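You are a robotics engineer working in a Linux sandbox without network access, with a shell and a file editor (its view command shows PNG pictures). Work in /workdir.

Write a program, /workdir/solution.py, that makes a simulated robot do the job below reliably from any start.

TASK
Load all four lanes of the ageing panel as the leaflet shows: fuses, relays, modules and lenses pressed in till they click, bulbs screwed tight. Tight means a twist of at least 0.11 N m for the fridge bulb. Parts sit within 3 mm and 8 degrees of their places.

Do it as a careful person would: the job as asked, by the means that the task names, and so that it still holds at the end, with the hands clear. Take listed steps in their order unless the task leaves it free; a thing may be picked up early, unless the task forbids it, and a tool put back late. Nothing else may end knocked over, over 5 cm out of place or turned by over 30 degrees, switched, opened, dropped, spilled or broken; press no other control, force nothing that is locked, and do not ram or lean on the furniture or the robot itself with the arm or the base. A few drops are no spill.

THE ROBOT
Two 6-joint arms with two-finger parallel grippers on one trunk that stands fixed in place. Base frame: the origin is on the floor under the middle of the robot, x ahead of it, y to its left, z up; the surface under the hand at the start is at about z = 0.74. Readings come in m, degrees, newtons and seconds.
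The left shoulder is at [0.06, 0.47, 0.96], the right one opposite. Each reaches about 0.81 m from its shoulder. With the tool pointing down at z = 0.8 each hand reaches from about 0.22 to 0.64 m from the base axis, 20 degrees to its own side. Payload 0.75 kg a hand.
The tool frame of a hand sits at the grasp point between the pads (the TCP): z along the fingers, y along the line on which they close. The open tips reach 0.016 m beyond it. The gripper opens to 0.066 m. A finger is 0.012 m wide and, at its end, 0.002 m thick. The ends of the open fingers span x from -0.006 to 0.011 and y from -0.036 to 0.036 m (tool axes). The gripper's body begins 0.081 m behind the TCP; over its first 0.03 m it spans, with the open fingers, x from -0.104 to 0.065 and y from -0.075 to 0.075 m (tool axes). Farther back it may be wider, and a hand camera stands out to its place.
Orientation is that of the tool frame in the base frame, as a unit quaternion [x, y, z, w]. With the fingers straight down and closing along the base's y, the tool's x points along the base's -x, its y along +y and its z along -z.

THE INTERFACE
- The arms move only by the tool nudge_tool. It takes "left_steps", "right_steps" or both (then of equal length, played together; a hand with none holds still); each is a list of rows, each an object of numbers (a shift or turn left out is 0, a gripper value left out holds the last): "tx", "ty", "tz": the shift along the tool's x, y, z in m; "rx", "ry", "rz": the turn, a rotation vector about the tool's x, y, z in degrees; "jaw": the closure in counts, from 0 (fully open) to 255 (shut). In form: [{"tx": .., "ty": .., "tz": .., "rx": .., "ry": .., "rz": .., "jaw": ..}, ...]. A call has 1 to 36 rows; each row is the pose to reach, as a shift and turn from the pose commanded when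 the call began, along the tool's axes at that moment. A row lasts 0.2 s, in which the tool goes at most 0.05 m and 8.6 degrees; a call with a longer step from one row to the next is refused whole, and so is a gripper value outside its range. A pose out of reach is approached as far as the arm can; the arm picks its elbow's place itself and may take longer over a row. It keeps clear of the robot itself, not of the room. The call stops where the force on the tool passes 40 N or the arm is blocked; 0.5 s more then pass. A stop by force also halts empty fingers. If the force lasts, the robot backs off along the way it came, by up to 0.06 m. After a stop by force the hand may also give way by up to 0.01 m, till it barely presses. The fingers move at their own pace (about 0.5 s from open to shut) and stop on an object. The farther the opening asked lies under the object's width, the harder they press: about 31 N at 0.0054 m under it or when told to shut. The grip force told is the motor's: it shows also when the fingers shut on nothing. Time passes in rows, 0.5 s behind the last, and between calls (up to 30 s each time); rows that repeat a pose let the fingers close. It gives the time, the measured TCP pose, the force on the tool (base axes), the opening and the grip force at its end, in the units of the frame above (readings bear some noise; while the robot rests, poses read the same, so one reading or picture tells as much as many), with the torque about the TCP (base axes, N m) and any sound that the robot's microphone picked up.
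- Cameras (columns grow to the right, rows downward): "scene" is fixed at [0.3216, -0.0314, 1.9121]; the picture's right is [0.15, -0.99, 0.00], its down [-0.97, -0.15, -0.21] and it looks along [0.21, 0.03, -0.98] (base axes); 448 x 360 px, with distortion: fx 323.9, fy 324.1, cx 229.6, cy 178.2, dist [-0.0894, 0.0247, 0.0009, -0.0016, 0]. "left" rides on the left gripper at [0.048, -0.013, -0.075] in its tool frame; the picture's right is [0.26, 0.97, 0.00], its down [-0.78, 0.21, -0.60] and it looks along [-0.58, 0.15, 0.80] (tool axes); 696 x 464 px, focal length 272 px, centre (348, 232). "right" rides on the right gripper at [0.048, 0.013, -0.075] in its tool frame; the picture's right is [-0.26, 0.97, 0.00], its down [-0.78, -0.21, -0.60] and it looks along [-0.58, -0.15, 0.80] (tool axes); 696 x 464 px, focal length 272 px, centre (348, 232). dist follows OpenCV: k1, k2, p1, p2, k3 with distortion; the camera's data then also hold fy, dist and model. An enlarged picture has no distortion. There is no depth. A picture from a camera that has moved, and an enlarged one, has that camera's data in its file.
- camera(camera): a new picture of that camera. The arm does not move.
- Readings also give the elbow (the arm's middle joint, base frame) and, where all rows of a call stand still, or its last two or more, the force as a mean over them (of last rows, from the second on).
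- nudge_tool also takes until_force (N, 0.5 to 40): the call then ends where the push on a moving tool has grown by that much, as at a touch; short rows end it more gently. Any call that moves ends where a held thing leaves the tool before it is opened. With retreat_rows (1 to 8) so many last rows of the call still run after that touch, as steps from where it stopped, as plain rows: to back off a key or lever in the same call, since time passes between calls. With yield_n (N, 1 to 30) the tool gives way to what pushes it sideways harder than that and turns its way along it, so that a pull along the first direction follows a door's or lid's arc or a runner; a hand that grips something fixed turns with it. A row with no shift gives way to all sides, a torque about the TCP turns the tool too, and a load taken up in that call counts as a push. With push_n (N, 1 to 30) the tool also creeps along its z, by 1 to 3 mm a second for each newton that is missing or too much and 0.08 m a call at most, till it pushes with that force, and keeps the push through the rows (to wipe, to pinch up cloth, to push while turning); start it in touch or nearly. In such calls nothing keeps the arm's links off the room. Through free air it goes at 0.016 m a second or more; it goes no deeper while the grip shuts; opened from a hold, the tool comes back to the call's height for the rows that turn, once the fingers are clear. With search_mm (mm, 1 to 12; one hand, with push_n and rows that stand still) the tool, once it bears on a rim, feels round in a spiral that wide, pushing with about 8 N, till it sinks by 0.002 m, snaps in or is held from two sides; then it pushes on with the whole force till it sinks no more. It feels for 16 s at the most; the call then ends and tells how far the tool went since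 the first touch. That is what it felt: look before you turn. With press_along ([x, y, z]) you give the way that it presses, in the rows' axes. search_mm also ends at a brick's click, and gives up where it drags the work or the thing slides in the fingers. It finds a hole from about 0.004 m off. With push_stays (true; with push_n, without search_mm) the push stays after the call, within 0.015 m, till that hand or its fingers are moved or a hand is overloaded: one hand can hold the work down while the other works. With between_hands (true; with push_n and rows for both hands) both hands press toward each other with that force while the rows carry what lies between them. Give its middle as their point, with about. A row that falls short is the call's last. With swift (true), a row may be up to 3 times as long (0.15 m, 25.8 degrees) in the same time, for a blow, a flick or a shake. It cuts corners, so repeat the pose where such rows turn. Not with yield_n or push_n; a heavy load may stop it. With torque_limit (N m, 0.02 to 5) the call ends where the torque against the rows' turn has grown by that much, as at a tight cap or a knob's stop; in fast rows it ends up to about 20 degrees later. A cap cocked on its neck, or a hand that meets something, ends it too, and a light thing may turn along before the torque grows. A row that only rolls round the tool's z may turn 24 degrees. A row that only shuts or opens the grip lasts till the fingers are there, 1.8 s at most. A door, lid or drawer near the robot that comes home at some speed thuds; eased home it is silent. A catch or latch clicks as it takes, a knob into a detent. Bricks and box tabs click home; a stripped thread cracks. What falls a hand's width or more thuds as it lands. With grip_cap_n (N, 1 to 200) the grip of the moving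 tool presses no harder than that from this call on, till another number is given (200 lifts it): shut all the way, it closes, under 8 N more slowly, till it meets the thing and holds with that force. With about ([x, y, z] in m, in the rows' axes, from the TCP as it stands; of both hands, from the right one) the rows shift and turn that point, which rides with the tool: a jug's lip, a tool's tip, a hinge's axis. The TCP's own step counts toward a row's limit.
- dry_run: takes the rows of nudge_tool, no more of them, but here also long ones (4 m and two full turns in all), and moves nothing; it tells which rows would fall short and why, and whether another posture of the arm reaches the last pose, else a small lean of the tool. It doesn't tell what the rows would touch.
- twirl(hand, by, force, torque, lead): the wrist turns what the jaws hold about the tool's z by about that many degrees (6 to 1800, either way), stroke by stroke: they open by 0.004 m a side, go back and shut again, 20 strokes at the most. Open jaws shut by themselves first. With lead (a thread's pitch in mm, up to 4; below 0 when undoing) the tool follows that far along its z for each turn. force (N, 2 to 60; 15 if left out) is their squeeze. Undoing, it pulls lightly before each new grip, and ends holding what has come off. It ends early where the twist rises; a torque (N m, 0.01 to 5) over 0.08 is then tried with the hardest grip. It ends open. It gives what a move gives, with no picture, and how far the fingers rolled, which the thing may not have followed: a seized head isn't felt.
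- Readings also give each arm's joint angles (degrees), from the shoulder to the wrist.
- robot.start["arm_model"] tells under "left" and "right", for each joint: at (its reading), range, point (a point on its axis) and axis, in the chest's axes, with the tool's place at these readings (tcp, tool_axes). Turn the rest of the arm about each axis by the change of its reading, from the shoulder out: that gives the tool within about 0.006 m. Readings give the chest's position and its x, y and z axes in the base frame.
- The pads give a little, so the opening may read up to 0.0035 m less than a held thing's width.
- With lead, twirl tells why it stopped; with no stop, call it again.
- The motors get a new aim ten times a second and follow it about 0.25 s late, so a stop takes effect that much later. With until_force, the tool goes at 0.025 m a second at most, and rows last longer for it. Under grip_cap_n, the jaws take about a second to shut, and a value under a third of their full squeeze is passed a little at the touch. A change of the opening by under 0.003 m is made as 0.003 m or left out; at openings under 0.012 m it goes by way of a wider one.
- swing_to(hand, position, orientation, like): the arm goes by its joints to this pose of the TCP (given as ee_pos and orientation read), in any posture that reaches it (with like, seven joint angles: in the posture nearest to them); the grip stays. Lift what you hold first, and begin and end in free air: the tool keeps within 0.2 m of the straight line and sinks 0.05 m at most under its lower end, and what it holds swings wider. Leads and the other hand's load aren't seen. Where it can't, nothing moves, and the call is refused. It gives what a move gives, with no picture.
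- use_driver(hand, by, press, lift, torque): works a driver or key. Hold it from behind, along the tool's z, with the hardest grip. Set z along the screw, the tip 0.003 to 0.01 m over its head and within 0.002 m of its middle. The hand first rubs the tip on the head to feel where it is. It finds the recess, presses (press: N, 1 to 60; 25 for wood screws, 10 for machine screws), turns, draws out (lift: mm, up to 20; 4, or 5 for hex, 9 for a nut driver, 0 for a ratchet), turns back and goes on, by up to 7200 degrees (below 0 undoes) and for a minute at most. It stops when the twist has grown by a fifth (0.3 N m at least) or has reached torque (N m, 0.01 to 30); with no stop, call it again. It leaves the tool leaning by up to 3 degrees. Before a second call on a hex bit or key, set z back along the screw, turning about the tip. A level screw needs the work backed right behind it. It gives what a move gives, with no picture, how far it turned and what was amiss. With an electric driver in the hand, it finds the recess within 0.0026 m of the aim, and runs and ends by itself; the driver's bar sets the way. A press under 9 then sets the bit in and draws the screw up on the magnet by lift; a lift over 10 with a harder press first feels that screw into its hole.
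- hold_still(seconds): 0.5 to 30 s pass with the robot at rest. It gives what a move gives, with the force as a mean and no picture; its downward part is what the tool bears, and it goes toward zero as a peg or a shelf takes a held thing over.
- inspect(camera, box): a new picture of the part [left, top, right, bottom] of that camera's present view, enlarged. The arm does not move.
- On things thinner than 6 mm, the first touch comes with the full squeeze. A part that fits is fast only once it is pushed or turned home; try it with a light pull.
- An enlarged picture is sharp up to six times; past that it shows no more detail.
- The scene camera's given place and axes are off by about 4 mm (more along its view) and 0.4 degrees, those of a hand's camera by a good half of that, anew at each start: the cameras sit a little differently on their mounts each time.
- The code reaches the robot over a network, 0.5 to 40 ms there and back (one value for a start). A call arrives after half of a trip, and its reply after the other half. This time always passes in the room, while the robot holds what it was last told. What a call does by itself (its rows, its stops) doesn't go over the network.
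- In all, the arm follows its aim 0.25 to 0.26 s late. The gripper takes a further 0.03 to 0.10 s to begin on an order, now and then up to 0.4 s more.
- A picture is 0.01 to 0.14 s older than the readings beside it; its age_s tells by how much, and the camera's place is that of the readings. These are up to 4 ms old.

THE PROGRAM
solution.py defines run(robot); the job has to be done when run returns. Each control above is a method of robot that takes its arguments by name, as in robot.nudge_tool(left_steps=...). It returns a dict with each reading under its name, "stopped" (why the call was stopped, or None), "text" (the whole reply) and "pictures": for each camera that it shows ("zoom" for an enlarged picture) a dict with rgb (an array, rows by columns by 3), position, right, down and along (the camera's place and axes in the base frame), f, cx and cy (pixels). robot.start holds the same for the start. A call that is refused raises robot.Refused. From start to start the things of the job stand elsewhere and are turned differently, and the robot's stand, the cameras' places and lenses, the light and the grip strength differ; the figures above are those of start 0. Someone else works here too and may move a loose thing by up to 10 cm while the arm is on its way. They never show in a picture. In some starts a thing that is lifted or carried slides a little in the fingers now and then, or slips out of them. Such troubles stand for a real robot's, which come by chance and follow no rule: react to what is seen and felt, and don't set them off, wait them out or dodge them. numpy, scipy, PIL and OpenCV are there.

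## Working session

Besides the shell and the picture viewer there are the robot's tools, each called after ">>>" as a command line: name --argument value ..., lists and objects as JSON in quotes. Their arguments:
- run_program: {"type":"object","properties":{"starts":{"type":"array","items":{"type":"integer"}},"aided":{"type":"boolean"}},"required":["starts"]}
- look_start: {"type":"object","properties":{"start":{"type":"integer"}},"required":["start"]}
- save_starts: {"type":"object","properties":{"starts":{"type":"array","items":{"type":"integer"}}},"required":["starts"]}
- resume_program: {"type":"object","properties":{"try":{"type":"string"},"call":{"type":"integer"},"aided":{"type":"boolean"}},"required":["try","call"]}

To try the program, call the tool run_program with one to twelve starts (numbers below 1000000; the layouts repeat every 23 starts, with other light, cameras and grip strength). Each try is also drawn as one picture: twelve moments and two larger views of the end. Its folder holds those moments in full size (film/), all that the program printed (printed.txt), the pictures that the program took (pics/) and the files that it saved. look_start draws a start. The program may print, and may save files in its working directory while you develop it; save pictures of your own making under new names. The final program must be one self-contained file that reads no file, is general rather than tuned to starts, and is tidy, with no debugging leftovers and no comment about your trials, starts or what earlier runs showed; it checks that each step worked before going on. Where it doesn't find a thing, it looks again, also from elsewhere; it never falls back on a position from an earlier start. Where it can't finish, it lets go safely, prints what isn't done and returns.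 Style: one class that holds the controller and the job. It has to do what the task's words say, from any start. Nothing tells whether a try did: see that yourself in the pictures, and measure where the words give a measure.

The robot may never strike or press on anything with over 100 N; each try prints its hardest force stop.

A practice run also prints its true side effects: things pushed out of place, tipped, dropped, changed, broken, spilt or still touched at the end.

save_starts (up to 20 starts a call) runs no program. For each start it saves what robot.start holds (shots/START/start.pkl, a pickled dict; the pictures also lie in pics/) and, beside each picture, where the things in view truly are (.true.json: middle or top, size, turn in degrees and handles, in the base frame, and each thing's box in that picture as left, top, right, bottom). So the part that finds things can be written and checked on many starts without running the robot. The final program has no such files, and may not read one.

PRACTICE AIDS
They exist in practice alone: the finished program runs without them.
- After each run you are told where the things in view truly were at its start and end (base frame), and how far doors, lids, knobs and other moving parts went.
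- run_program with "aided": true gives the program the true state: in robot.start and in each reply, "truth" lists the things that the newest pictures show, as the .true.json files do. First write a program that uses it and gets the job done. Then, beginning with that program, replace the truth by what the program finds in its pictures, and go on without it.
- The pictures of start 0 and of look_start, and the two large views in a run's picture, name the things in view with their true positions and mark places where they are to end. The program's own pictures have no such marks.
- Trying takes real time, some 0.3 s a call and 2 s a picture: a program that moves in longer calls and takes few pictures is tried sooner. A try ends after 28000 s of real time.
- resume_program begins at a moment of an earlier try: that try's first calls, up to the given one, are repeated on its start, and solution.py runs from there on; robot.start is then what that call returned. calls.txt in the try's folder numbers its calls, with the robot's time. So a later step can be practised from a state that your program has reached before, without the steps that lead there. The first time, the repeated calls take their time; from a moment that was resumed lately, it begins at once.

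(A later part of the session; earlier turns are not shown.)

```bash
cd /workdir && ls && wc -l src/*.py && cat mk.sh && cat dev/full.py && cat src/d_core.py
```

```text
__pycache__
dev
mk.sh
pics
runs
shots
solution.py
src
start0
v
  147 src/a_geo.py
  256 src/b_vis.py
  338 src/c_parts.py
  395 src/d_core.py
  635 src/e_job.py
   75 src/x_dev.py
 1846 total
#!/bin/sh
cd /workdir; cat src/a_geo.py src/b_vis.py $(ls src/c_*.py 2>/dev/null) src/d_core.py $(ls src/e_*.py 2>/dev/null) src/x_dev.py > dev/lib.py; cat dev/lib.py "$@" > solution.py; python3 -m py_compile solution.py
def go(d):
    d.run()

# The unknowns of the calibration: the panel's pose, the scene camera's error and each arm's errors.
PANEL, SCENE = slice(0, 6), slice(6, 12)
ARM = {hand: Record(joints=slice(k, k + 6), shift=slice(k + 6, k + 9), mount=slice(k + 9, k + 15))
       for hand, k in (("left", 12), ("right", 27))}
ARM_SPREAD = np.r_[np.array([1.2, 0.6, 0.6, 3, 1.2, 3]) * DEG, [MM] * 3, mm_deg(2, 0.2)]
SPREAD = np.r_[mm_deg((15, 15, 0.3), (0.02, 0.02, 2.0)), mm_deg((4, 4, 8), 0.4), ARM_SPREAD, ARM_SPREAD]
PARK = {"left": tool((0.3, 0.42, 0.93), -10), "right": tool((0.3, -0.42, 0.93), 10)}
ASIDE = {"left": tool((0.27, 0.5, 1.0)), "right": tool((0.08, -0.69, 1.0), -85)}
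OVERLOOK = {"left": tool((0.3, 0.12, 1.05), -35, 5), "right": tool((0.3, -0.12, 1.05), 15, 5)}
LOOKOUTS = {"left": [tool((0.42, 0.25, 0.92), -20, 0), tool((0.56, 0.25, 0.93), -20, 25),
                     tool((0.42, 0.1, 0.92), -50, 5), tool((0.3, 0.2, 0.95), -20, -15)],
            "right": [tool((0.35, -0.42, 0.95), 0, -12), tool((0.55, -0.42, 0.93), 0, 10),
                      tool((0.42, -0.15, 0.92), 30, 0), tool((0.3, -0.12, 0.95), 20, -15)]}
TILES = grid((0.32, 0.52, 0.72), np.arange(-0.6, 0.5, 0.2))
STATIONS = [(0.35, 0.0), (0.35, -0.06), (0.35, 0.06), (0.31, -0.03), (0.35, -0.12), (0.31, 0.1), (0.35, 0.14),
            (0.35, -0.2), (0.35, 0.22)]
DITHER = np.array([(0, 0), (-0.7, 0), (0.7, 0), (0, 0.7), (0, -0.7), (-1.3, 0), (1.3, 0), (0, 1.3), (0, -1.3)]) * MM
FUSE_BIAS, RELAY_BIAS = np.array([-0.5, 0, 0, 0.7]) * MM, 1.2 * MM
FRAME_BIAS, BULB_BIAS = np.array([-0.5, -0.35]) * MM, np.array([-0.9, 0.1]) * MM
RAISED = np.array([0, -2.5, 1, 0, 0, 0]) * DEG
GAP = 0.011
REGRASP = 6.0
BULB_GRIP, BULB_OPENING, BULB_PITCH, BULB_TWIST = 20, 0.04, 0.0028, 0.13


class PanelLoader:
    """Drives both arms and does the job."""

    def __init__(self, robot):
        self.robot = robot
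        self.reading = robot.start
        self.aim = {hand: self.read_pose(hand) for hand in SIDE}
        self.errors = np.zeros(len(SPREAD))
        self.covariance = np.diag(SPREAD ** 2)
        self.sightings = []
        self.panel_shape, self.panel_guess = panel_model(), None
        self.drift = {hand: np.zeros(6) for hand in SIDE}
        self.parked, self.astray = set(), set()
        self.parts, self.racks, self.mirages = [], [], []
        self.surveys = 0
        self.carry = self.held = None
        self.clicks = 0

    def call(self, control, **arguments):
        """Works one of the robot's controls and listens for a click."""
        reply = getattr(self.robot, control)(**arguments)
        self.clicks += "snap" in reply["text"] or "click" in reply["text"]
        return reply

    # ------------------------------------------------------------ where things truly are

    def read_pose(self, hand):
        return pose(Rotation.from_quat(self.reading[hand + "_orientation"]).as_matrix(), self.reading[hand + "_ee_pos"])

    def read_joints(self, hand):
        q = ik(hand, self.read_pose(hand))
        return np.delete(self.reading[hand + "_joint angles"], 2) * DEG if q is None else q

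    def opening(self, hand):
        return self.reading[hand + "_grip_width"]

    def hand_pose(self, hand, q=None):
        """The tool's true pose at these joint readings, or at the present ones."""
        q = self.read_joints(hand) if q is None else q
        return shifted(fk(hand, q + self.errors[ARM[hand].joints]), self.errors[ARM[hand].shift])

    def joints_for(self, hand, T):
        """The joint readings at which the tool truly has this pose."""
        q = ik(hand, shifted(T, -self.errors[ARM[hand].shift]))
        return None if q is None else q - self.errors[ARM[hand].joints]

    def mount(self, hand):
        return MOUNT[hand] @ exp6(self.errors[ARM[hand].mount])

    def panel_pose(self):
        return self.panel_guess @ exp6(self.errors[PANEL])

    def camera_pose(self, view):
        """The true pose of a view's camera, and how it depends on the calibration."""
        J = np.zeros((6, len(SPREAD)))
        if view.camera == "scene":
            J[:, SCENE] = np.eye(6)
            return view.given @ exp6(self.errors[SCENE]), J
        arm = ARM[view.camera]
        T = self.hand_pose(view.camera, view.q) @ self.mount(view.camera)
        into_camera = np.kron(np.eye(2), T[:3, :3].T)
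        J[:, arm.joints] = into_camera @ jacobian(view.camera, view.q + self.errors[arm.joints], T[:3, 3])
        J[:, arm.shift] = into_camera[:, :3]
        J[:, arm.mount] = np.eye(6)
        return T, J

    def expected(self, view, thing):
        """Where the panel or the fingers should lie in a view's frame, and how that depends on the calibration."""
        if thing == "fingers":
            J = np.zeros((6, len(SPREAD)))
            J[:, ARM[view.camera].mount] = -np.eye(6)
            return inv(self.mount(view.camera)), J
        camera, J = self.camera_pose(view)
        T, J = inv(camera) @ self.panel_pose(), -J
        J[:, PANEL] = adjoint(T)
        return T, J

    def doubt(self, J):
        """The spread of a pose in a camera's frame that depends on the calibration in this way."""
        return np.linalg.cholesky(J @ self.covariance @ J.T + np.diag(mm_deg(0.3, 0.12) ** 2))

    def recalibrate(self):
        """Refits the calibration to all sightings of the panel and the fingers."""
        for _ in range(2):
            H, g = np.diag(SPREAD ** -2.0), -self.errors / SPREAD ** 2
            for s in self.sightings:
                T, J = self.expected(s.view, s.thing)
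                miss = log6(s.T @ inv(T))
                weight = s.info / (1 + miss @ s.info @ miss / 25)
                H += J.T @ weight @ J
                g += J.T @ weight @ miss
            self.covariance = np.linalg.inv(H)
            self.errors = self.errors + self.covariance @ g

    def sight(self, view, thing, others=()):
        """Finds the panel or the fingers in a view and lets that improve the calibration."""
        guess, J = self.expected(view, thing)
        shape = view.fingers[0][0] if thing == "fingers" else self.panel_shape
        found = fit(view, shape, guess, self.doubt(J), others)
        if found.share < 0.4 or found.count < 60:
            return None
        info = np.linalg.solve(np.eye(6) + found.info * mm_deg(0.15, 0.06) ** 2, found.info)
        place = Record(camera=view.camera, given=view.given, q=view.q)
        self.sightings.append(Record(view=place, thing=thing, T=found.T, info=info))
        del self.sightings[22:-60]
        self.recalibrate()
        view.T = self.camera_pose(view)[0]
        return found

    def look(self, camera, window=None):
        """A new picture, or an enlarged part of one, with the camera's true pose."""
        if window is None:
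            picture = self.call("camera", camera=camera)["pictures"][camera]
        else:
            picture = self.call("inspect", camera=camera, box=window)["pictures"]["zoom"]
        rgb = np.asarray(picture["rgb"], np.float32)
        axes = Rotation.from_matrix(np.transpose([picture[k] for k in ("right", "down", "along")])).as_matrix()
        view = Record(camera=camera, rgb=rgb, size=np.array(rgb.shape[1::-1]), f=picture["f"],
                      centre=np.array([picture["cx"], picture["cy"]]) - 0.5, given=pose(axes, picture["position"]),
                      q=None, fingers=[])
        if camera in SIDE:
            view.q = self.read_joints(camera)
            view.fingers = [(finger_model(self.opening(camera)), inv(self.mount(camera)))]
        view.T = self.camera_pose(view)[0]
        view.tones = balance(view)
        return view

    def look_down_at(self, point, half):
        """An enlarged picture from the scene camera that shows so much to each side of a point."""
        picture = self.robot.start["pictures"]["scene"]
        p = np.array([picture[k] for k in ("right", "down", "along")]) @ (np.asarray(point) - picture["position"])
        size = np.array(picture["rgb"].shape[1::-1])
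        reach = np.minimum(half / p[2] * picture["f"] * size / size.min(), size / 2)
        middle = np.clip(p[:2] / p[2] * picture["f"] + [picture["cx"], picture["cy"]], reach, size - reach)
        return self.look("scene", [int(v) for v in np.r_[middle - reach, middle + reach]])

    # ------------------------------------------------------------ moving

    def swing(self, hand, T):
        """Goes by the joints to a pose in free air."""
        q = self.joints_for(hand, T)
        if q is None:
            raise ValueError("the pose is out of reach")
        self.swing_joints(hand, q)

    def swing_joints(self, hand, q, splits=2):
        """Goes to these joint readings, in shorter legs if that is refused; this makes the commanded pose known."""
        aims = q - sag(hand, q)
        aim = fk(hand, aims)
        try:
            self.reading = self.call("swing_to", hand=hand, position=aim[:3, 3].tolist(),
                                     orientation=Rotation.from_matrix(aim[:3, :3]).as_quat().tolist(),
                                     like=(np.insert(aims, 2, 0) / DEG).tolist())
        except self.robot.Refused:
            if not splits:
                raise
            for leg in ((self.read_joints(hand) + q) / 2 + RAISED, q):
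                self.swing_joints(hand, leg, splits - 1)
        self.aim[hand] = aim
        self.astray.discard(hand)

    def send(self, hand, aims, opening=None, **options):
        """Plays commanded poses in one call; after a stop or a row that falls short, the aims are uncertain."""
        rows = []
        for aim in aims:
            step = log6(inv(self.aim[hand]) @ aim) / [1, 1, 1, DEG, DEG, DEG]
            rows.append(dict(zip(("tx", "ty", "tz", "rx", "ry", "rz"), step.tolist())))
            if opening is not None:
                rows[-1]["jaw"] = float(np.clip(255 * (1 - opening / JAW_SPAN), 0, 255))
        self.reading = self.call("nudge_tool", **{hand + "_steps": rows}, **options)
        self.aim[hand] = aims[-1]
        if self.reading["stopped"]:
            self.aim, self.astray = {arm: self.resting_aim(arm) for arm in SIDE}, set(SIDE)
        elif "out of reach" in self.reading["text"]:
            self.astray.add(hand)
        return self.reading

    def resting_aim(self, hand):
        q = self.read_joints(hand)
        return fk(hand, q - sag(hand, q))

    def drive(self, hand, aims, opening=None, **options):
        """Plays joint aims, given as the readings in the middle of the joints' friction."""
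        poses = [self.aim[hand]]
        for q in aims:
            poses += between(poses[-1], fk(hand, q - sag(hand, q) - self.drift[hand]), 0.048, 8.4 * DEG)
        for k in range(1, len(poses), 36):
            if self.send(hand, poses[k:k + 36], opening, **options)["stopped"]:
                break
        return self.reading

    def lead(self, hand):
        """How far each joint's aim lies ahead of it."""
        q, aim = self.read_joints(hand), ik(hand, self.aim[hand])
        return np.zeros(6) if aim is None else aim + sag(hand, q) + self.drift[hand] - q

    def follow(self, hand, poses, opening=None, **options):
        """Runs through those of the true poses that are in reach, each joint's aim led ahead by its friction."""
        self.drift[hand] *= 0.5
        last, heading, aims = self.read_joints(hand), np.clip(self.lead(hand) / FRICTION, -1, 1), []
        for q in (self.joints_for(hand, T) for T in poses):
            if q is not None:
                heading = np.clip(heading + (q - last) / (0.15 * DEG), -1, 1)
                aims.append(q + FRICTION * heading)
                last = q
        return self.drive(hand, aims, opening, **options)

    def move(self, hand, *stops, step=0.02, opening=None, **options):
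        """Takes the tool in straight lines through true poses."""
        poses = [self.hand_pose(hand)]
        for stop in stops:
            poses += between(poses[-1], stop, step, 6 * DEG)
        return self.follow(hand, poses[1:] + poses[-1:], opening, **options)

    def leads_for(self, hand, change):
        """Leads that take up the friction of the joints that are to turn; the others rest within theirs."""
        resting = np.clip(self.lead(hand), -0.7 * FRICTION, 0.7 * FRICTION) * [0, 1, 0, 0, 0, 0]
        return np.where(np.abs(change) > 0.03 * DEG, np.sign(change) * FRICTION, resting)

    def turn_joints(self, hand, change):
        """Turns joints by a little, and learns from the outcome how far their aims have drifted."""
        start = self.read_joints(hand)
        self.drive(hand, [start + change + self.leads_for(hand, change)] * 2)
        turned, lead = self.read_joints(hand) - start, self.lead(hand)
        due = np.where(np.abs(turned) > 0.35 * FRICTION, np.sign(turned) * FRICTION, np.clip(lead, -FRICTION, FRICTION))
        self.drift[hand] += np.clip(due - lead, -0.4 * DEG, 0.4 * DEG)

    def joint_change(self, hand, point, miss, limits):
        """A change of the joints that makes up for a miss of a point on the tool, by as few heavy ones as will do."""
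        J = self.point_jacobian(hand, point) / limits[:, None]
        for joints in ([0, 3, 4, 5], [0, 1, 3, 4, 5], range(6)):
            change, part = np.zeros(6), J[:, joints]
            change[joints] = np.linalg.solve(part.T @ part + np.eye(len(joints)) / (1.5 * DEG) ** 2,
                                             part.T @ (miss / limits))
            if np.abs(J @ change - miss / limits).max() < 0.7:
                break
        return change

    def align(self, hand, T, point, within, height, tries=8):
        """Brings a point that rides with the tool to its place; returns what is left of the miss."""
        limits = np.r_[within, within, height, 1.3 * DEG, 1.3 * DEG, within / 0.04]
        for attempt in range(tries + 1):
            miss = self.miss_of(hand, T, point)
            self.note("al", miss)
            if attempt == tries or self.bearing(hand) or (np.abs(miss) < limits * (1 + 0.1 * attempt)).all():
                return miss
            self.turn_joints(hand, 0.8 * self.joint_change(hand, point, miss, limits))

    def bearing(self, hand):
        """Whether the tool bears on something with more force than the joints' friction can feign."""
        return self.reading[hand + "_force"][2] > 22

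    def miss_of(self, hand, T, point):
        now = self.hand_pose(hand)
        return np.r_[apply(T, point) - apply(now, point), rotvec(T[:3, :3] @ now[:3, :3].T)]

    def point_jacobian(self, hand, point):
        q = self.read_joints(hand)
        return jacobian(hand, q, apply(fk(hand, q), point))

    def poise(self, hand, T, point, within, tries=6):
        """Turns the lighter joints till sinking the shoulder alone would bring a point on the tool to its place."""
        limits = np.r_[within, within, 0.3 * MM, 1.3 * DEG, 1.3 * DEG, within / 0.04]
        for attempt in range(tries + 1):
            miss, sinking = self.miss_of(hand, T, point), self.point_jacobian(hand, point)[:, 1]
            height, left = -miss[2], miss - sinking * miss[2] / sinking[2]
            self.note("al", left + np.eye(6)[2] * height)
            if attempt == tries or height > 0.6 * MM and (np.abs(left) < limits * (1 + 0.15 * attempt)).all():
                return height
            change = 0.8 * self.joint_change(hand, point, left, limits)
            below = height - change[1] * sinking[2]
            change[1] = (4 * MM - below) / sinking[2] if below < 1.5 * MM else 0
            self.turn_joints(hand, change)

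    def lower(self, hand, point, depth, force):
        """Sinks a point on the tool by the shoulder alone, and leaves it bearing down lightly."""
        q, lever = self.read_joints(hand), -self.point_jacobian(hand, point)[2, 1]
        first = np.clip(self.lead(hand)[1], 0, FRICTION[1])
        last = FRICTION[1] + depth / lever + lever * force / STIFFNESS[1]
        self.drift[hand] *= 0.3
        return self.drive(hand, [q + np.eye(6)[1] * (first + t * (last - first)) for t in (0.25, 0.5, 0.75, 1, 1)])

    def lift(self, hand, point, height):
        """Raises a point on the tool by the shoulder alone."""
        q, lever = self.read_joints(hand), -self.point_jacobian(hand, point)[2, 1]
        self.drift[hand] *= 0.3
        return self.drive(hand, [q - np.eye(6)[1] * (FRICTION[1] + t * height / lever) for t in (0, 0.5, 1, 1)])

    def relax(self, hand):
        """Aims at the pose that the tool has, so that it presses on nothing."""
        self.drift[hand] *= 0.5
        self.drive(hand, [self.read_joints(hand)] * 2)

    def set_jaws(self, hand, opening, **options):
        return self.send(hand, [self.aim[hand]], opening, **options)

    def rise(self, hand, height):
        """Raises the tool straight up, or by the shoulder at the end of the arm's reach; returns how far it rose."""
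        start = self.hand_pose(hand)
        if self.joints_for(hand, shifted(start, height * UP)) is None:
            self.lift(hand, TIP, height)
        else:
            self.move(hand, shifted(start, height * UP), step=0.008)
        return (self.hand_pose(hand) - start)[2, 3]

    def travel(self, hand, T, opening=None):
        """Goes by the joints to a pose, hopping over the things on the way."""
        self.parked.discard(hand)
        if hand in self.astray or np.abs(self.lead(hand)).max() > 2.5 * DEG:
            q = self.joints_for(hand, shifted(self.hand_pose(hand), 0.012 * UP))
            self.swing_joints(hand, self.read_joints(hand) + RAISED if q is None else q)
        start, end = self.read_joints(hand), self.joints_for(hand, T)
        if end is None:
            raise ValueError("the pose is out of reach")
        points = hand_points(self.opening(hand), opening or self.opening(hand))
        if self.held:
            points = np.vstack([points, apply(self.held.T, np.vstack(self.held.kind.shape.ends))])
        heights = cv2.dilate(relief(self.things()), np.ones((15, 15)))
        reach = np.array([0.6, 0.6, 0.45, 0.12, 0.2, 0.12])
        n = int(np.linalg.norm((end - start) * reach) / (0.025 if self.held else 0.035)) + 2
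        poses = [self.hand_pose(hand, q) for q in np.linspace(start, end, n)]
        need = np.array([max(0.0, 0.015 - clearance(heights, points, at)) for at in poses])
        apart = np.abs(np.arange(n) - np.arange(n)[:, None])
        lifts = (need - 0.012 * np.maximum(apart - 1, 0)).max(1)
        way = [shifted(at, lift * UP) for at, lift in zip(poses, lifts)]
        way = between(poses[0], way[0], 0.012, 1) + way + way[-1:] + between(way[-1], T, 0.01, 1)
        return self.follow(hand, way, opening)

    def park(self, hand):
        if hand not in self.parked:
            self.travel(hand, PARK[hand])
            self.parked.add(hand)

    def park_other(self, hand):
        self.park("left" if hand == "right" else "right")

    def find_panel(self):
        """Looks for the panel from above, and else with one hand's camera after the other."""
        for camera in ("scene", *SIDE):
            if camera == "scene":
                view = self.look_down_at(np.r_[(TABLE_LOW + TABLE_HIGH) / 2, TABLE_Z], 0.6)
            else:
                self.swing(camera, OVERLOOK[camera])
                view = self.look(camera)
                self.swing(camera, ASIDE[camera])
            guesses, shares = board_poses(view), []
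            if guesses and camera == "scene":
                view = self.look_down_at(guesses[0][:3, 3], 0.19)
            for self.panel_guess in guesses:
                T, J = self.expected(view, "panel")
                shares.append(fit(view, self.panel_shape, T, self.doubt(J), view.fingers).share)
            self.note("panel", camera, shares, guesses and log6(guesses[0]))
            if guesses:
                self.panel_guess = guesses[np.argmax(shares)]
                if self.sight(view, "panel", view.fingers):
                    return
        raise LookupError("the panel isn't to be seen")

    def calibrate(self, hand):
        """Looks at the panel from several sides."""
        stands = {"right": [(-110, -90, 150, 0, 15), (-60, -150, 110, 70, 25), (-30, 20, 90, 10, 45),
                            (-110, 70, 75, 0, 25), (-20, 0, 80, 90, 35), (-60, -130, 80, -25, 20)],
                  "left": [(-100, 150, 150, -20, 25), (-20, 180, 110, -90, 30), (-30, 130, 100, -10, 48),
                           (20, 150, 90, -50, 45)]}[hand]
        for x, y, z, yaw, lean in stands:
            self.swing(hand, self.panel_pose() @ tool(np.array([x, y, z]) * MM, yaw, lean))
            view = self.look(hand)
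            self.sight(view, "panel", view.fingers)
            self.sight(view, "fingers", [(self.panel_shape, inv(view.T) @ self.panel_pose())])
```

```bash
cd /workdir && cat src/e_job.py | head -c 29000
```

```text
    # ------------------------------------------------------------ finding the parts

    def things(self, but=None):
        """Shapes and poses of the panel, the racks and the parts that aren't in a hand."""
        parts = [(part.kind.shape, part.T) for part in self.parts if part is not but and part is not self.held]
        return [(self.panel_shape, self.panel_pose()), *self.racks, *parts]

    def on_panel(self, points):
        return (np.abs(apply(inv(self.panel_pose()), points)[..., :2]) < [0.112, 0.16]).all(-1)

    def missing(self):
        return [kind for kind in KINDS
                if sum(part.kind is kind for part in self.parts) < sum(step.count(kind) for step in LEAFLET)]

    def detect(self, view, thorough):
        """Fits of the missing kinds to what a view shows on the table; a thorough look takes in the panel too."""
        things = [(shape, T) for shape, T in self.things() if shape is not FUSE_RACK and shape is not BULB_RACK]
        fits, uv = [], grid(*map(np.arange, view.size))
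        novel, inner = novelty(view, things), (np.abs(uv / view.size - 0.5) < 0.42).all(1)
        for kind in self.missing():
            places = on_level(view, uv, TABLE_Z + 1.3 * kind.rests[0].height)
            wanted = (inner & over_table(places) & (thorough | ~self.on_panel(places))).reshape(novel.shape)
            for pixel in patches(view, kind, novel, wanted, 0.5 if thorough else 1.2):
                fits += self.try_rests(view, kind, pixel, things, kind.rests if thorough else kind.rests[:1])
        return fits

    def try_rests(self, view, kind, pixel, things, ways):
        """Fits to a patch of a part that lies in one of these ways, on the table or on the panel."""
        fits = []
        for way in ways:
            for raised in (False, True):
                floor = TABLE_Z + 0.03 * raised
                over_panel = self.on_panel(on_level(view, pixel[None], floor + 1.3 * way.height)[0])
                if over_panel == raised and not (raised and way.rack):
                    fits += examine(view, kind, pixel, way, things, floor)
            if any(found.score > 1.4 for found in fits):
                break
        return fits

    def overviews(self):
        """Batches of views, each time from other places: of the scene camera, then of one hand's after another."""
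        shift = np.r_[35 * DITHER[self.surveys % len(DITHER)], 0]
        self.surveys += 1
        yield [self.look_down_at(np.r_[p, TABLE_Z] + shift, 0.15) for p in TILES]
        for hand, stands in LOOKOUTS.items():
            for stand in stands:
                self.travel(hand, shifted(stand, shift), JAW_SPAN)
                yield [self.look(hand)]
            self.park(hand)

    def adopt(self, found, former):
        """Takes a fit for a missing part, unless its place is taken or it has twice proved a mirage."""
        kind, T = found.kind, found.T
        failures = sum(other is kind and alike(at, T) for other, at in self.mirages)
        taken = any(np.linalg.norm((part.T - T)[:3, 3]) < 0.018 for part in self.parts)
        if taken or failures > 1 or kind not in self.missing():
            return
        if kind.rests[0].rack is None and height_at(relief(self.racks), T[:3, 3]) > TABLE_Z + MM:
            return
        part = Record(kind=kind, T=T, socket=None, home=False)
        for before in former:
            if before.kind is kind and alike(before.T, T):
                part.T, part.socket = nearest([T, T @ pose(rz(np.pi))], before.T), before.socket
        self.parts.append(part)
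        if found.rack and all(np.linalg.norm((at - T)[:2, 3]) > 0.02 for _, at in self.racks):
            self.racks.append((found.rack, T))

    def survey(self, doubtful):
        """Looks for the missing parts, and anew for the doubtful ones: for the plain ones first, and on from
        elsewhere while some are missing."""
        for hand in SIDE:
            self.travel(hand, ASIDE[hand])
            self.parked.add(hand)
        self.parts = [part for part in self.parts if all(part is not other for other in doubtful)]
        for views in self.overviews():
            for thorough, least in ((False, 1.0), (True, 1.1), (True, 0.9)):
                fits = [found for view in views if self.missing() for found in self.detect(view, thorough)]
                for found in sorted(fits, key=lambda found: (found.rack is None, -found.score)):
                    if found.share > 0.5 and found.score > least:
                        self.adopt(found, doubtful)
            if not self.missing():
                return
        for part in doubtful:
            self.adopt(Record(kind=part.kind, T=part.T, rack=None), doubtful)

    def find_again(self, view, part):
        """Improves a loose part's pose from a hand's camera; false if it isn't there."""
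        things, raised = self.things(but=part), self.on_panel(part.T[:3, 3])
        if raised:
            self.sight(view, "panel", in_camera(view, self.things()[1:]))

        def lay(T, tilt=2 * raised):
            turn = 0 if is_round(part.kind, T) else 5
            spread = spread_at(pose(p=T[:3, 3]), (4, 4, 1.3 + 0.25 * tilt), (tilt, tilt, turn))
            return lay_closely(view, part.kind.near, T, spread, things)

        found = lay(part.T)
        if found.share < 0.85:
            found = surer(found, [lay(shifted(part.T, np.r_[shift, 0])) for shift in grid(*[(-0.012, 0.012)] * 2)])
        if found.share < (0.85 if raised else 0.72):
            found = surer(found, [lay(part.T, tilt) for tilt in (7, 14)])
        if found.share < 0.76:
            pixel = project(view, apply(inv(view.T), part.T[:3, 3]))
            fits = self.try_rests(view, part.kind, pixel, things, part.kind.rests)
            found = surer(found, [lay(rough.T) for rough in sorted(fits, key=lambda rough: -rough.score)[:3]])
        self.note("find", part, found, part.T)
        if found.share > 0.65:
            part.T = found.T
        return found.share > 0.65

    def find_held(self, view, hand):
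        """Improves the held part's pose in the tool's frame; looks farther if it seems to have slid."""
        part, at, things = self.held, self.hand_pose(hand), self.things()
        axes = pose(at[:3, :3], apply(at, part.T[:3, 3]))

        def lay(slide, slack=3):
            T = axes @ exp6(mm_deg((slide[0], 0, slide[1]), (0, slide[2], 0))) @ inv(axes) @ at @ part.T
            spread = spread_at(axes, (slack, 0.4, slack), (0.8, 2.5 * slack, 0.8))
            return lay_closely(view, part.kind.near, T, spread, things, slack > 1)

        found = surer(lay((0, 0, 0), 1), [lay((0, 0, 0), 2)])
        if found.share < 0.84:
            found = surer(found, map(lay, np.vstack([np.eye(3), -np.eye(3)]) * (5, 5, 12)))
        self.note("held", part, found, at @ part.T)
        if found.share > 0.5:
            part.T = inv(at) @ found.T

    # ------------------------------------------------------------ choosing grasps

    def seat(self, kind, lane):
        return pose(p=kind.seat + [0, LANES[lane] * MM, 0])

    def holds(self, kind, T, heights, wanted=True):
        """For each hand and grasp: what it costs to hold a part at this pose, and the part's best turn for it."""
        costs = np.full((len(SIDE), len(kind.grasps), len(kind.turns)), np.inf)
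        for k, turn in enumerate(kind.turns):
            tools = T @ turn @ kind.grasps
            fitting = (np.abs(tools[:, 2, 1]) < 0.55) & (tools[:, 2, 2] < -0.48) & (tools[:, 2, 0] < 0.6)
            for h, g in np.argwhere(fitting & np.broadcast_to(wanted, costs.shape[:2])):
                hand, at, width = list(SIDE)[h], tools[g], kind.widths[g]
                cost = awkwardness(self.joints_for(hand, at))
                if cost < np.inf:
                    cost = max(cost, awkwardness(self.joints_for(hand, shifted(at, 0.03 * UP))))
                if cost < np.inf:
                    room = clearance(heights, hand_points(width, width + GAP), at)
                    lean, roll = np.arcsin(-at[2, :2]) / DEG
                    cost += ((lean - 15) / 28) ** 2 + (roll / 12) ** 2 + width / 0.03 + max(0, 1 - room / (3 * MM))
                    costs[h, g, k] = cost if room > 0 else np.inf
        return Record(T=T, cost=costs.min(2), turn=costs.argmin(2), socket=None)

    def stations(self, part, lane, heights, tumble):
        """Poses in which a part may be put down to be taken anew, each with its socket if it is one."""
        kind, others = part.kind, [other for other in self.parts if other is not part]
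        if kind in (FUSE, BULB):
            taken = [lane] + [other.socket for other in others if other.kind is kind]
            for socket in set(range(len(LANES))) - set(taken):
                yield shifted(self.panel_pose() @ self.seat(kind, socket), kind.perch * UP), socket
        spots = [np.array([x, y, 0]) for x, y in STATIONS]
        around = np.c_[grid(*[np.linspace(-0.045, 0.045, 13)] * 2), np.zeros(169)]
        spots = [p for p in spots if height_at(heights, p + around).max() < TABLE_Z + MM][:3]
        for p in spots:
            for way in kind.rests:
                if way.rack is None and (tumble or way.R[2, 2] > 0.9 and kind is not FUSE):
                    for yaw in np.arange(0, 360, 30):
                        yield pose(rz(yaw * DEG) @ way.R, p + (TABLE_Z + way.height) * UP), None

    def plan(self, part, lane, shunned):
        """The first carry of the cheapest way from where a part lies to its seat; shunned grasps cost more."""
        kind, heights = part.kind, relief(self.things(but=part))
        start = self.holds(kind, part.T, heights)
        goal = self.holds(kind, self.panel_pose() @ self.seat(kind, lane), heights)
        start.cost, goal.socket, goal.rest = start.cost + shunned, lane, 0.0
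        stops, best = [goal], (start.cost + goal.cost).min()
        for tumble in (False, True):
            if best < (np.inf if tumble else 2 * REGRASP):
                break
            stops = [goal]
            for T, socket in self.stations(part, lane, heights, tumble):
                stops.append(self.holds(kind, T, heights, tumble | np.isfinite(start.cost) | np.isfinite(goal.cost)))
                stops[-1].socket, stops[-1].rest = socket, np.inf
            costs, rests = np.array([stop.cost for stop in stops]), np.array([stop.rest for stop in stops])
            for _ in range(3 if tumble else 1):
                onward = (costs + rests[:, None, None]).min(0)
                rests[1:] = (costs[1:] + onward).min((1, 2)) + REGRASP
            for stop, rest in zip(stops, rests):
                stop.rest = rest
            best = (start.cost + costs + rests[:, None, None]).min()
        if best == np.inf:
            return None
        stop = min(stops, key=lambda stop: (start.cost + stop.cost).min() + stop.rest)
        h, g = np.unravel_index((start.cost + stop.cost).argmin(), start.cost.shape)
        return Record(part=part, hand=list(SIDE)[h], grasp=kind.grasps[g], width=kind.widths[g], choice=(h, g),
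                      turn=kind.turns[start.turn[h, g]], to=stop.T @ kind.turns[stop.turn[h, g]], socket=stop.socket)

    # ------------------------------------------------------------ handling

    def holding(self, carry):
        return abs(self.opening(carry.hand) - carry.width + 0.001) < 0.004

    def hover(self, carry):
        """Brings the open hand over a part and looks at it; false if it isn't there."""
        hand, part = carry.hand, carry.part
        self.park_other(hand)
        T = part.T @ carry.turn @ carry.grasp
        height = top_of(part.kind.shape, part.T) - apply(T, TIP)[2] + 0.016
        self.travel(hand, backed_off(T, height), min(carry.width + GAP, JAW_SPAN))
        return self.find_again(self.look(hand), part)

    def pick(self, carry):
        """Takes the part under the hand and lifts it; false if it can't or it doesn't stay in the fingers."""
        hand, part = carry.hand, carry.part
        T = part.T @ carry.turn @ carry.grasp
        over = backed_off(T, (self.hand_pose(hand) - T)[2, 3])
        if (np.abs(self.miss_of(hand, over, TIP)) > mm_deg((3, 3, 20), 8)).any():
            self.move(hand, over, step=0.006)
            self.align(hand, over, TIP, 2.5 * MM, 5 * MM, tries=3)
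        self.move(hand, over, backed_off(T, 2 * MM), step=0.006)
        stopped_short = self.miss_of(hand, T, TIP)[2] < -7 * MM and self.reading[hand + "_force"][2] > 9
        if stopped_short or self.align(hand, T, TIP, 1.2 * MM, 0.8 * MM)[2] < -3 * MM:
            return False
        self.set_jaws(hand, 0, grip_cap_n=BULB_GRIP if part.kind is BULB else 200)
        if not self.holding(carry):
            return False
        carry.origin = Record(to=part.T @ carry.turn, socket=part.socket)
        lying = inv(self.hand_pose(hand)) @ part.T @ carry.turn
        pitch = rotvec(lying[:3, :3] @ carry.grasp[:3, :3])[1]
        part.T = pose(ry(pitch) @ carry.grasp[:3, :3].T, lying[:3, 3] * [1, 0, 1])
        self.held = part
        self.find_held(self.look(hand), hand)
        if part.kind is BULB and part.socket is not None:
            self.wind(hand, apply(self.hand_pose(hand), part.T[:3, 3]), [-5, -10, -15])
        if self.rise(hand, 0.015) < 0.004 and part.socket is not None and self.holding(carry):
            self.release(carry)
            return False
        part.socket = None
        if part.kind is BULB:
            self.rise(hand, 0.013)
        return self.holding(carry)

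    def release(self, carry):
        """Lets go and lifts the hand clear."""
        hand, part = carry.hand, self.held
        self.relax(hand)
        part.T, self.held = self.hand_pose(hand) @ part.T, None
        self.set_jaws(hand, min(carry.width + GAP, JAW_SPAN))
        self.rise(hand, top_of(part.kind.shape, part.T) - apply(self.hand_pose(hand), TIP)[2] + 0.015)

    def put_down(self, carry):
        """Sets the held part on the table."""
        hand, part = carry.hand, self.held
        self.travel(hand, shifted(carry.to @ inv(part.T), 0.012 * UP))
        if not self.holding(carry):
            return False
        self.find_held(self.look(hand), hand)
        over = shifted(carry.to @ inv(part.T), 0.005 * UP)
        self.move(hand, over, step=0.005)
        height = self.poise(hand, carry.to @ inv(part.T), part.T[:3, 3], 2.5 * MM)
        self.lower(hand, part.T[:3, 3], height + 2 * MM, 1)
        self.release(carry)
        part.T = pose(carry.to[:3, :3], np.r_[part.T[:2, 3], carry.to[2, 3]])
        return self.find_again(self.look(hand), part)

    def measure(self, carry):
        """From one picture: where the held part sits in the hand, and where its seat lies."""
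        hand, part = carry.hand, self.held
        view = self.look(hand)
        others = in_camera(view, self.things()[1:] + [(part.kind.shape, self.hand_pose(hand) @ part.T)])
        found = self.sight(view, "panel", others)
        self.find_held(view, hand)
        panel = view.T @ found.T if found else self.panel_pose()
        seat = panel @ self.seat(part.kind, carry.socket)
        return nearest([seat @ turn for turn in part.kind.turns], carry.to)

    def land(self, carry, offset):
        """Sets the held part down in its socket with a light push; returns how it lies there, from its seat."""
        hand, part, kind = carry.hand, self.held, self.held.kind
        seat = self.measure(carry)
        foot, T = apply(part.T, -kind.half[2] * UP), shifted(seat @ inv(part.T), np.r_[offset, kind.rim])
        if kind is BULB:
            self.lower(hand, foot, self.poise(hand, shifted(T, -3 * MM * UP), foot, MM), 0)
            self.move(hand, shifted(T, (kind.perch - kind.rim - MM) * UP), step=0.002)
        else:
            self.lower(hand, foot, self.poise(hand, T, foot, 0.6 * MM) + kind.rim - kind.perch + 0.5 * MM, 1.5)
        return self.held_off(carry, self.measure(carry))

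    def held_off(self, carry, seat):
        """How far the held part's foot is shifted and turned from its place in a seat."""
        T, foot = self.hand_pose(carry.hand) @ self.held.T, -self.held.kind.half[2] * UP
        return np.r_[apply(T, foot) - apply(seat, foot), rotvec(T[:3, :3] @ seat[:3, :3].T)]

    def approach(self, carry):
        """Brings the held part over its socket, and then straight down to just over the rim."""
        hand, part = carry.hand, self.held
        seat = self.measure(carry)
        heights = max(self.held_off(carry, seat)[2], part.kind.rim + 0.004), part.kind.rim + 0.004
        self.move(hand, *(shifted(seat @ inv(part.T), height * UP) for height in heights), step=0.005)

    def bias(self, carry):
        """How far off its seat a held part seems to be when it is in line with its socket: the hand's camera
        sees it from one side only, and a fuse's caps mirror the table over the outer lanes."""
        kind = carry.part.kind
        if kind is FUSE:
            return np.array([0, FUSE_BIAS[carry.socket]])
        if kind in RELAYS:
            return RELAY_BIAS * (carry.to @ carry.grasp)[:2, 2]
        return BULB_BIAS if kind is BULB else FRAME_BIAS * [1, SIDE[carry.hand]]

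    def insert(self, carry, press):
        """Brings the held part into its socket; if asked, it also pushes it in, which mostly makes it click."""
        hand, part, kind = carry.hand, self.held, self.held.kind
        seat, blocked = self.panel_pose() @ pose(carry.to[:3, :3], self.seat(kind, carry.socket)[:3, 3]), 0
        self.travel(hand, shifted(seat @ inv(part.T), (kind.rim + 0.016) * UP))
        offset, stray = self.bias(carry), np.zeros(2)
        for attempt in range(14):
            pitched = np.linalg.norm(rotvec(part.T[:3, :3] @ carry.grasp[:3, :3])) > 14 * DEG
            if not self.holding(carry) or blocked and pitched:
                return False
            if (np.abs(self.held_off(carry, seat)) > mm_deg((4, 4, kind.rim / MM + 8), 2.5)).any():
                self.approach(carry)
            off = self.land(carry, offset - stray)
            stray += 0.35 * np.clip(off[:2] - offset, -1.5 * MM, 1.5 * MM)
            self.note("off", off)
            sunk, miss = kind.rim - off[2], np.abs(off[:2] - offset).max()
            if not self.holding(carry):
                return False
            if kind is BULB:
                if sunk > 5 * MM:
                    return True
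                blocked += 1
                offset = self.bias(carry) + DITHER[blocked % len(DITHER)]
            elif not press:
                if miss < 1.6 * MM and sunk > -3 * MM:
                    return True
            elif sunk > 1.5 * MM or miss < kind.funnel + 0.04 * MM * attempt and sunk > -3 * MM:
                tipped = self.push_in(carry, off)
                if tipped is None:
                    return True
                blocked += 1
                offset = self.bias(carry) + DITHER[blocked % len(DITHER)]
                if np.linalg.norm(tipped) > 2 * DEG:
                    offset = np.clip(off[:2] + 1.2 * MM * tipped / np.linalg.norm(tipped), -2.5 * MM, 2.5 * MM)
            self.relax(hand)
            self.lift(hand, part.T[:3, 3], max(kind.rim - self.held_off(carry, seat)[2], 0) + 0.004)
        return False

    def push_in(self, carry, landed):
        """Presses the held part on from where it has landed. If it is caught on a rim or a stop, it tips toward
        the opening, and that tilt is returned."""
        hand, part, clicks, off = carry.hand, self.held, self.clicks, landed
        for force in (12, 20):
            self.press(hand, part.T[:3, 3], max(off[2], 0), (force,))
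            if self.clicks == clicks:
                off = self.held_off(carry, self.measure(carry))
                self.note("after", off)
            if self.clicks > clicks:
                return None
            if part.kind is FUSE:
                caught = abs(off[3]) > 2.8 * DEG
            else:
                play = 4 * DEG if off[2] > 5 * MM else 9 * DEG
                caught = off[2] > 0.75 * part.kind.rim or np.linalg.norm(off[3:5]) > play
            if caught:
                return np.cross(off[3:] - landed[3:], UP)[:2] * [part.kind is not FUSE, 1]
        return None

    def press(self, hand, point, depth, forces):
        """Pushes a point on the tool straight down, force by force, till a click is heard."""
        q, J = self.read_joints(hand), self.point_jacobian(hand, point)
        down = np.linalg.solve(J.T @ J + 0.01 ** 2 * np.eye(6), -J[2] * depth)
        start, T, clicks = q + FRICTION * np.eye(6)[1], self.hand_pose(hand), self.clicks
        self.drift[hand] *= 0
        for force in forces:
            ramp = np.linspace(force - 8, force, 5)
            aims = [start + down * min(f / 12, 1) - J[2] * f / STIFFNESS for f in ramp]
            stopped = self.drive(hand, aims + aims[-1:])["stopped"]
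            self.note("pressed", force, -self.miss_of(hand, T, point))
            if stopped or self.clicks > clicks:
                break

    def press_top(self, hand, part, height):
        """Presses with the fingertips on a part that lies so far over its seat; on its raised side if it leans."""
        self.set_jaws(hand, 0.004)
        raised = (UP - part.T[:3, 2]) * (part.kind is not FUSE)
        now, top = self.hand_pose(hand), part.T[:3, 3] + part.kind.half[2] * (UP + raised)
        corner = min(TIP_CORNERS, key=lambda p: apply(now, p)[2])
        T = shifted(now, top - apply(now, corner))
        self.move(hand, shifted(T, 0.005 * UP), step=0.005)
        self.lower(hand, corner, self.poise(hand, T, corner, 1.2 * MM) + MM, 2)
        self.press(hand, corner, height, (12, 19, 24))
        self.relax(hand)
        self.move(hand, shifted(T, 0.02 * UP), step=0.008)
        self.set_jaws(hand, BULB_OPENING)

    def seated(self, hand, part):
        """Looks how a part that was let go lies in its socket; returns its offset from its seat, if it is seen."""
        view = self.look(hand)
        found = self.sight(view, "panel", in_camera(view, self.things()[1:]))
        seat = (view.T @ found.T if found else self.panel_pose()) @ self.seat(part.kind, part.socket)
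        seat = nearest([seat @ turn for turn in part.kind.turns], part.T)

        def lay(height, slack):
            T = shifted(seat, height * UP)
            spread = spread_at(T, (0.5 * slack, 0.5 * slack, 2), (3 * slack, 3 * slack, slack))
            return lay_closely(view, part.kind.near, T, spread, self.things(but=part))

        found = max(lay(0, 1), lay(part.kind.perch, 1), key=lambda found: found.share + found.like)
        if found.share < 0.8:
            found = surer(found, [lay(part.kind.perch, 3), lay(part.kind.rim, 3)])
        self.note("home", part, found, seat)
        if found.share < 0.55:
            return None
        part.T = found.T
        return log6(inv(seat) @ found.T)

    def press_home(self, hand, part, clicked):
        """Sees to it that a part in its socket has clicked and lies in its seat."""
        for attempt in range(4):
            off, clicks = self.seated(hand, part), self.clicks
            if off is None:
                return clicked
            if off[2] < (3 * MM if clicked else MM if part.kind in LENSES else -2 * MM):
                return clicked
            tilt = np.linalg.norm(off[3:4] if part.kind is FUSE else off[3:5])
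            if attempt == 3 or np.abs(off[:2]).max() > 3 * MM or off[2] > part.kind.perch + 3.5 * MM or tilt > 11 * DEG:
                return False
            self.press_top(hand, part, max(off[2], MM))
            clicked |= self.clicks > clicks

    # ------------------------------------------------------------ bulbs

    def stroke(self, part):
        """The hand and lean that turn a bulb farthest at a time, and the yaws that the hand goes through."""
        heights, points = relief(self.things(but=part)), hand_points(2 * BULB.half[1], BULB_OPENING)
        waist, options = apply(self.panel_pose(), self.seat(BULB, part.socket)[:3, 3]) + BULB_WAIST * UP, []
        for hand in SIDE:
            for lean in range(25, 60, 5):
                arc = []
                for yaw in range(120, -95, -5):
                    T = grasp(waist, yaw, lean, BULB_PAST)
                    cost = awkwardness(self.joints_for(hand, T))
                    arc = arc[-18:] + [(yaw, cost)] if cost < 3.2 and clearance(heights, points, T) > 3 * MM else []
                    if len(arc) > 3:
                        yaws, costs = np.transpose(arc)
                        worth = len(arc) - costs.mean() - lean / 20
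                        options.append(Record(worth=worth, hand=hand, lean=lean, yaws=yaws))
        return max(options, key=lambda option: option.worth, default=None)

    def bulb_height(self, hand, part):
        """Looks how far the bulb between the open fingers stands over its seat."""
        view, things = self.look(hand), self.things(but=part)
        guess, J = self.expected(view, "panel")
        panel = fit(view, self.panel_shape, guess, self.doubt(J), in_camera(view, self.things()[1:]), wide=False)
        if panel.share > 0.4:
            view.T = self.panel_pose() @ inv(panel.T)
        found = lay_closely(view, BULB.near, part.T, spread_at(part.T, (0.05, 0.05, 1), 0), things, wide=False)
        seat = self.panel_pose() @ self.seat(BULB, part.socket)
        height = np.clip((found.T - seat)[2, 3], -MM, BULB.perch + 2 * MM)
        part.T = shifted(seat, height * UP)
        self.note("bulb", round(height * 1e3, 2), round(found.share, 2), round(panel.share, 2))
        return height

    def wind(self, hand, point, turns):
        """Turns the hand clockwise through these angles about the vertical through a point, as a bulb's thread leads."""
        axis, start = pose(p=point), self.hand_pose(hand)
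        way = [shifted(axis @ pose(rz(-turn * DEG)) @ inv(axis) @ start,
                       -(np.sign(turns[-1]) * MM + BULB_PITCH * turn / 360) * UP) for turn in turns]
        self.follow(hand, way + way[-1:])

    def turn_bulb(self, hand, part, yaws, grip):
        """Grips a bulb, turns it through these yaws and lets go; returns the twist, with the joints' friction in it."""
        self.set_jaws(hand, 0, grip_cap_n=grip)
        self.wind(hand, part.T[:3, 3], yaws[0] - yaws)
        lever = (self.hand_pose(hand) - part.T)[:3, 3]
        twist = (self.reading[hand + "_moment"] + np.cross(lever, self.reading[hand + "_force"]))[2]
        self.note("twist", round(twist, 2), grip, len(yaws))
        self.set_jaws(hand, BULB_OPENING)
        return twist

    def screw(self, part):
        """Turns a bulb in, stroke by stroke, till it sinks no more and the fingers slip on it under the twist.
        The twist shows best in a short stroke; while it is too low, the grip gets harder."""
        stroke = self.stroke(part)
        if stroke is None:
            return False
        hand, yaws, span = stroke.hand, stroke.yaws, np.ptp(stroke.yaws)
        self.note("stroke", hand, stroke.lean, stroke.yaws[[0, -1]])
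        self.park_other(hand)

        def at(yaw):
            return grasp(part.T[:3, 3] + BULB_WAIST * UP, yaw, stroke.lean, BULB_PAST)

        def turn_back(way):
            self.follow(hand, [at(yaw) for yaw in [*way, way[-1]]])
            self.align(hand, at(way[-1]), TIP, 1.5 * MM, 2.5 * MM, tries=3)

        part.T = shifted(self.panel_pose() @ self.seat(BULB, part.socket), BULB.perch * UP)
        self.travel(hand, shifted(at(yaws[0]), 0.035 * UP), BULB_OPENING)
        self.move(hand, at(yaws[0]), step=0.008)
        grip, running, tight, height = BULB_GRIP, [], 0, np.inf
        for count in range(int(1600 / span) + 6):
            turn_back(yaws[::-1] if count else yaws[:1])
            before, height = height, self.bulb_height(hand, part)
            twists, stalled = [self.turn_bulb(hand, part, yaws, grip)], before - 0.2 * MM < height < 1.5 * MM
            if stalled:
                turn_back(yaws[:-5:-1])
                twists.append(self.turn_bulb(hand, part, yaws[-4:], grip))
            if height > 1.5 * MM or not running:
                running += twists
            firm = sum(twist - np.median(running) > BULB_TWIST for twist in twists) * (height < 1.5 * MM)
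            tight, grip = tight + firm, grip + 3 * (stalled and not firm)
            if stalled and tight > 1:
                break
        self.rise(hand, 0.04)
        if height < MM and tight < 2:
            print(f"The bulb in lane {part.socket + 1} turns no farther, but its twist isn't confirmed.")
        return height < MM or tight > 1 and stalled

    # ------------------------------------------------------------ the job

    def deliver(self, carry, lane):
        """Takes the held part to where a carry ends and lets it go; false if that doesn't work out."""
        part, clicks = self.held, self.clicks
        if carry.socket is None:
            return self.put_down(carry)
        if not self.insert(carry, carry.socket == lane):
            return False
        self.release(ca
```

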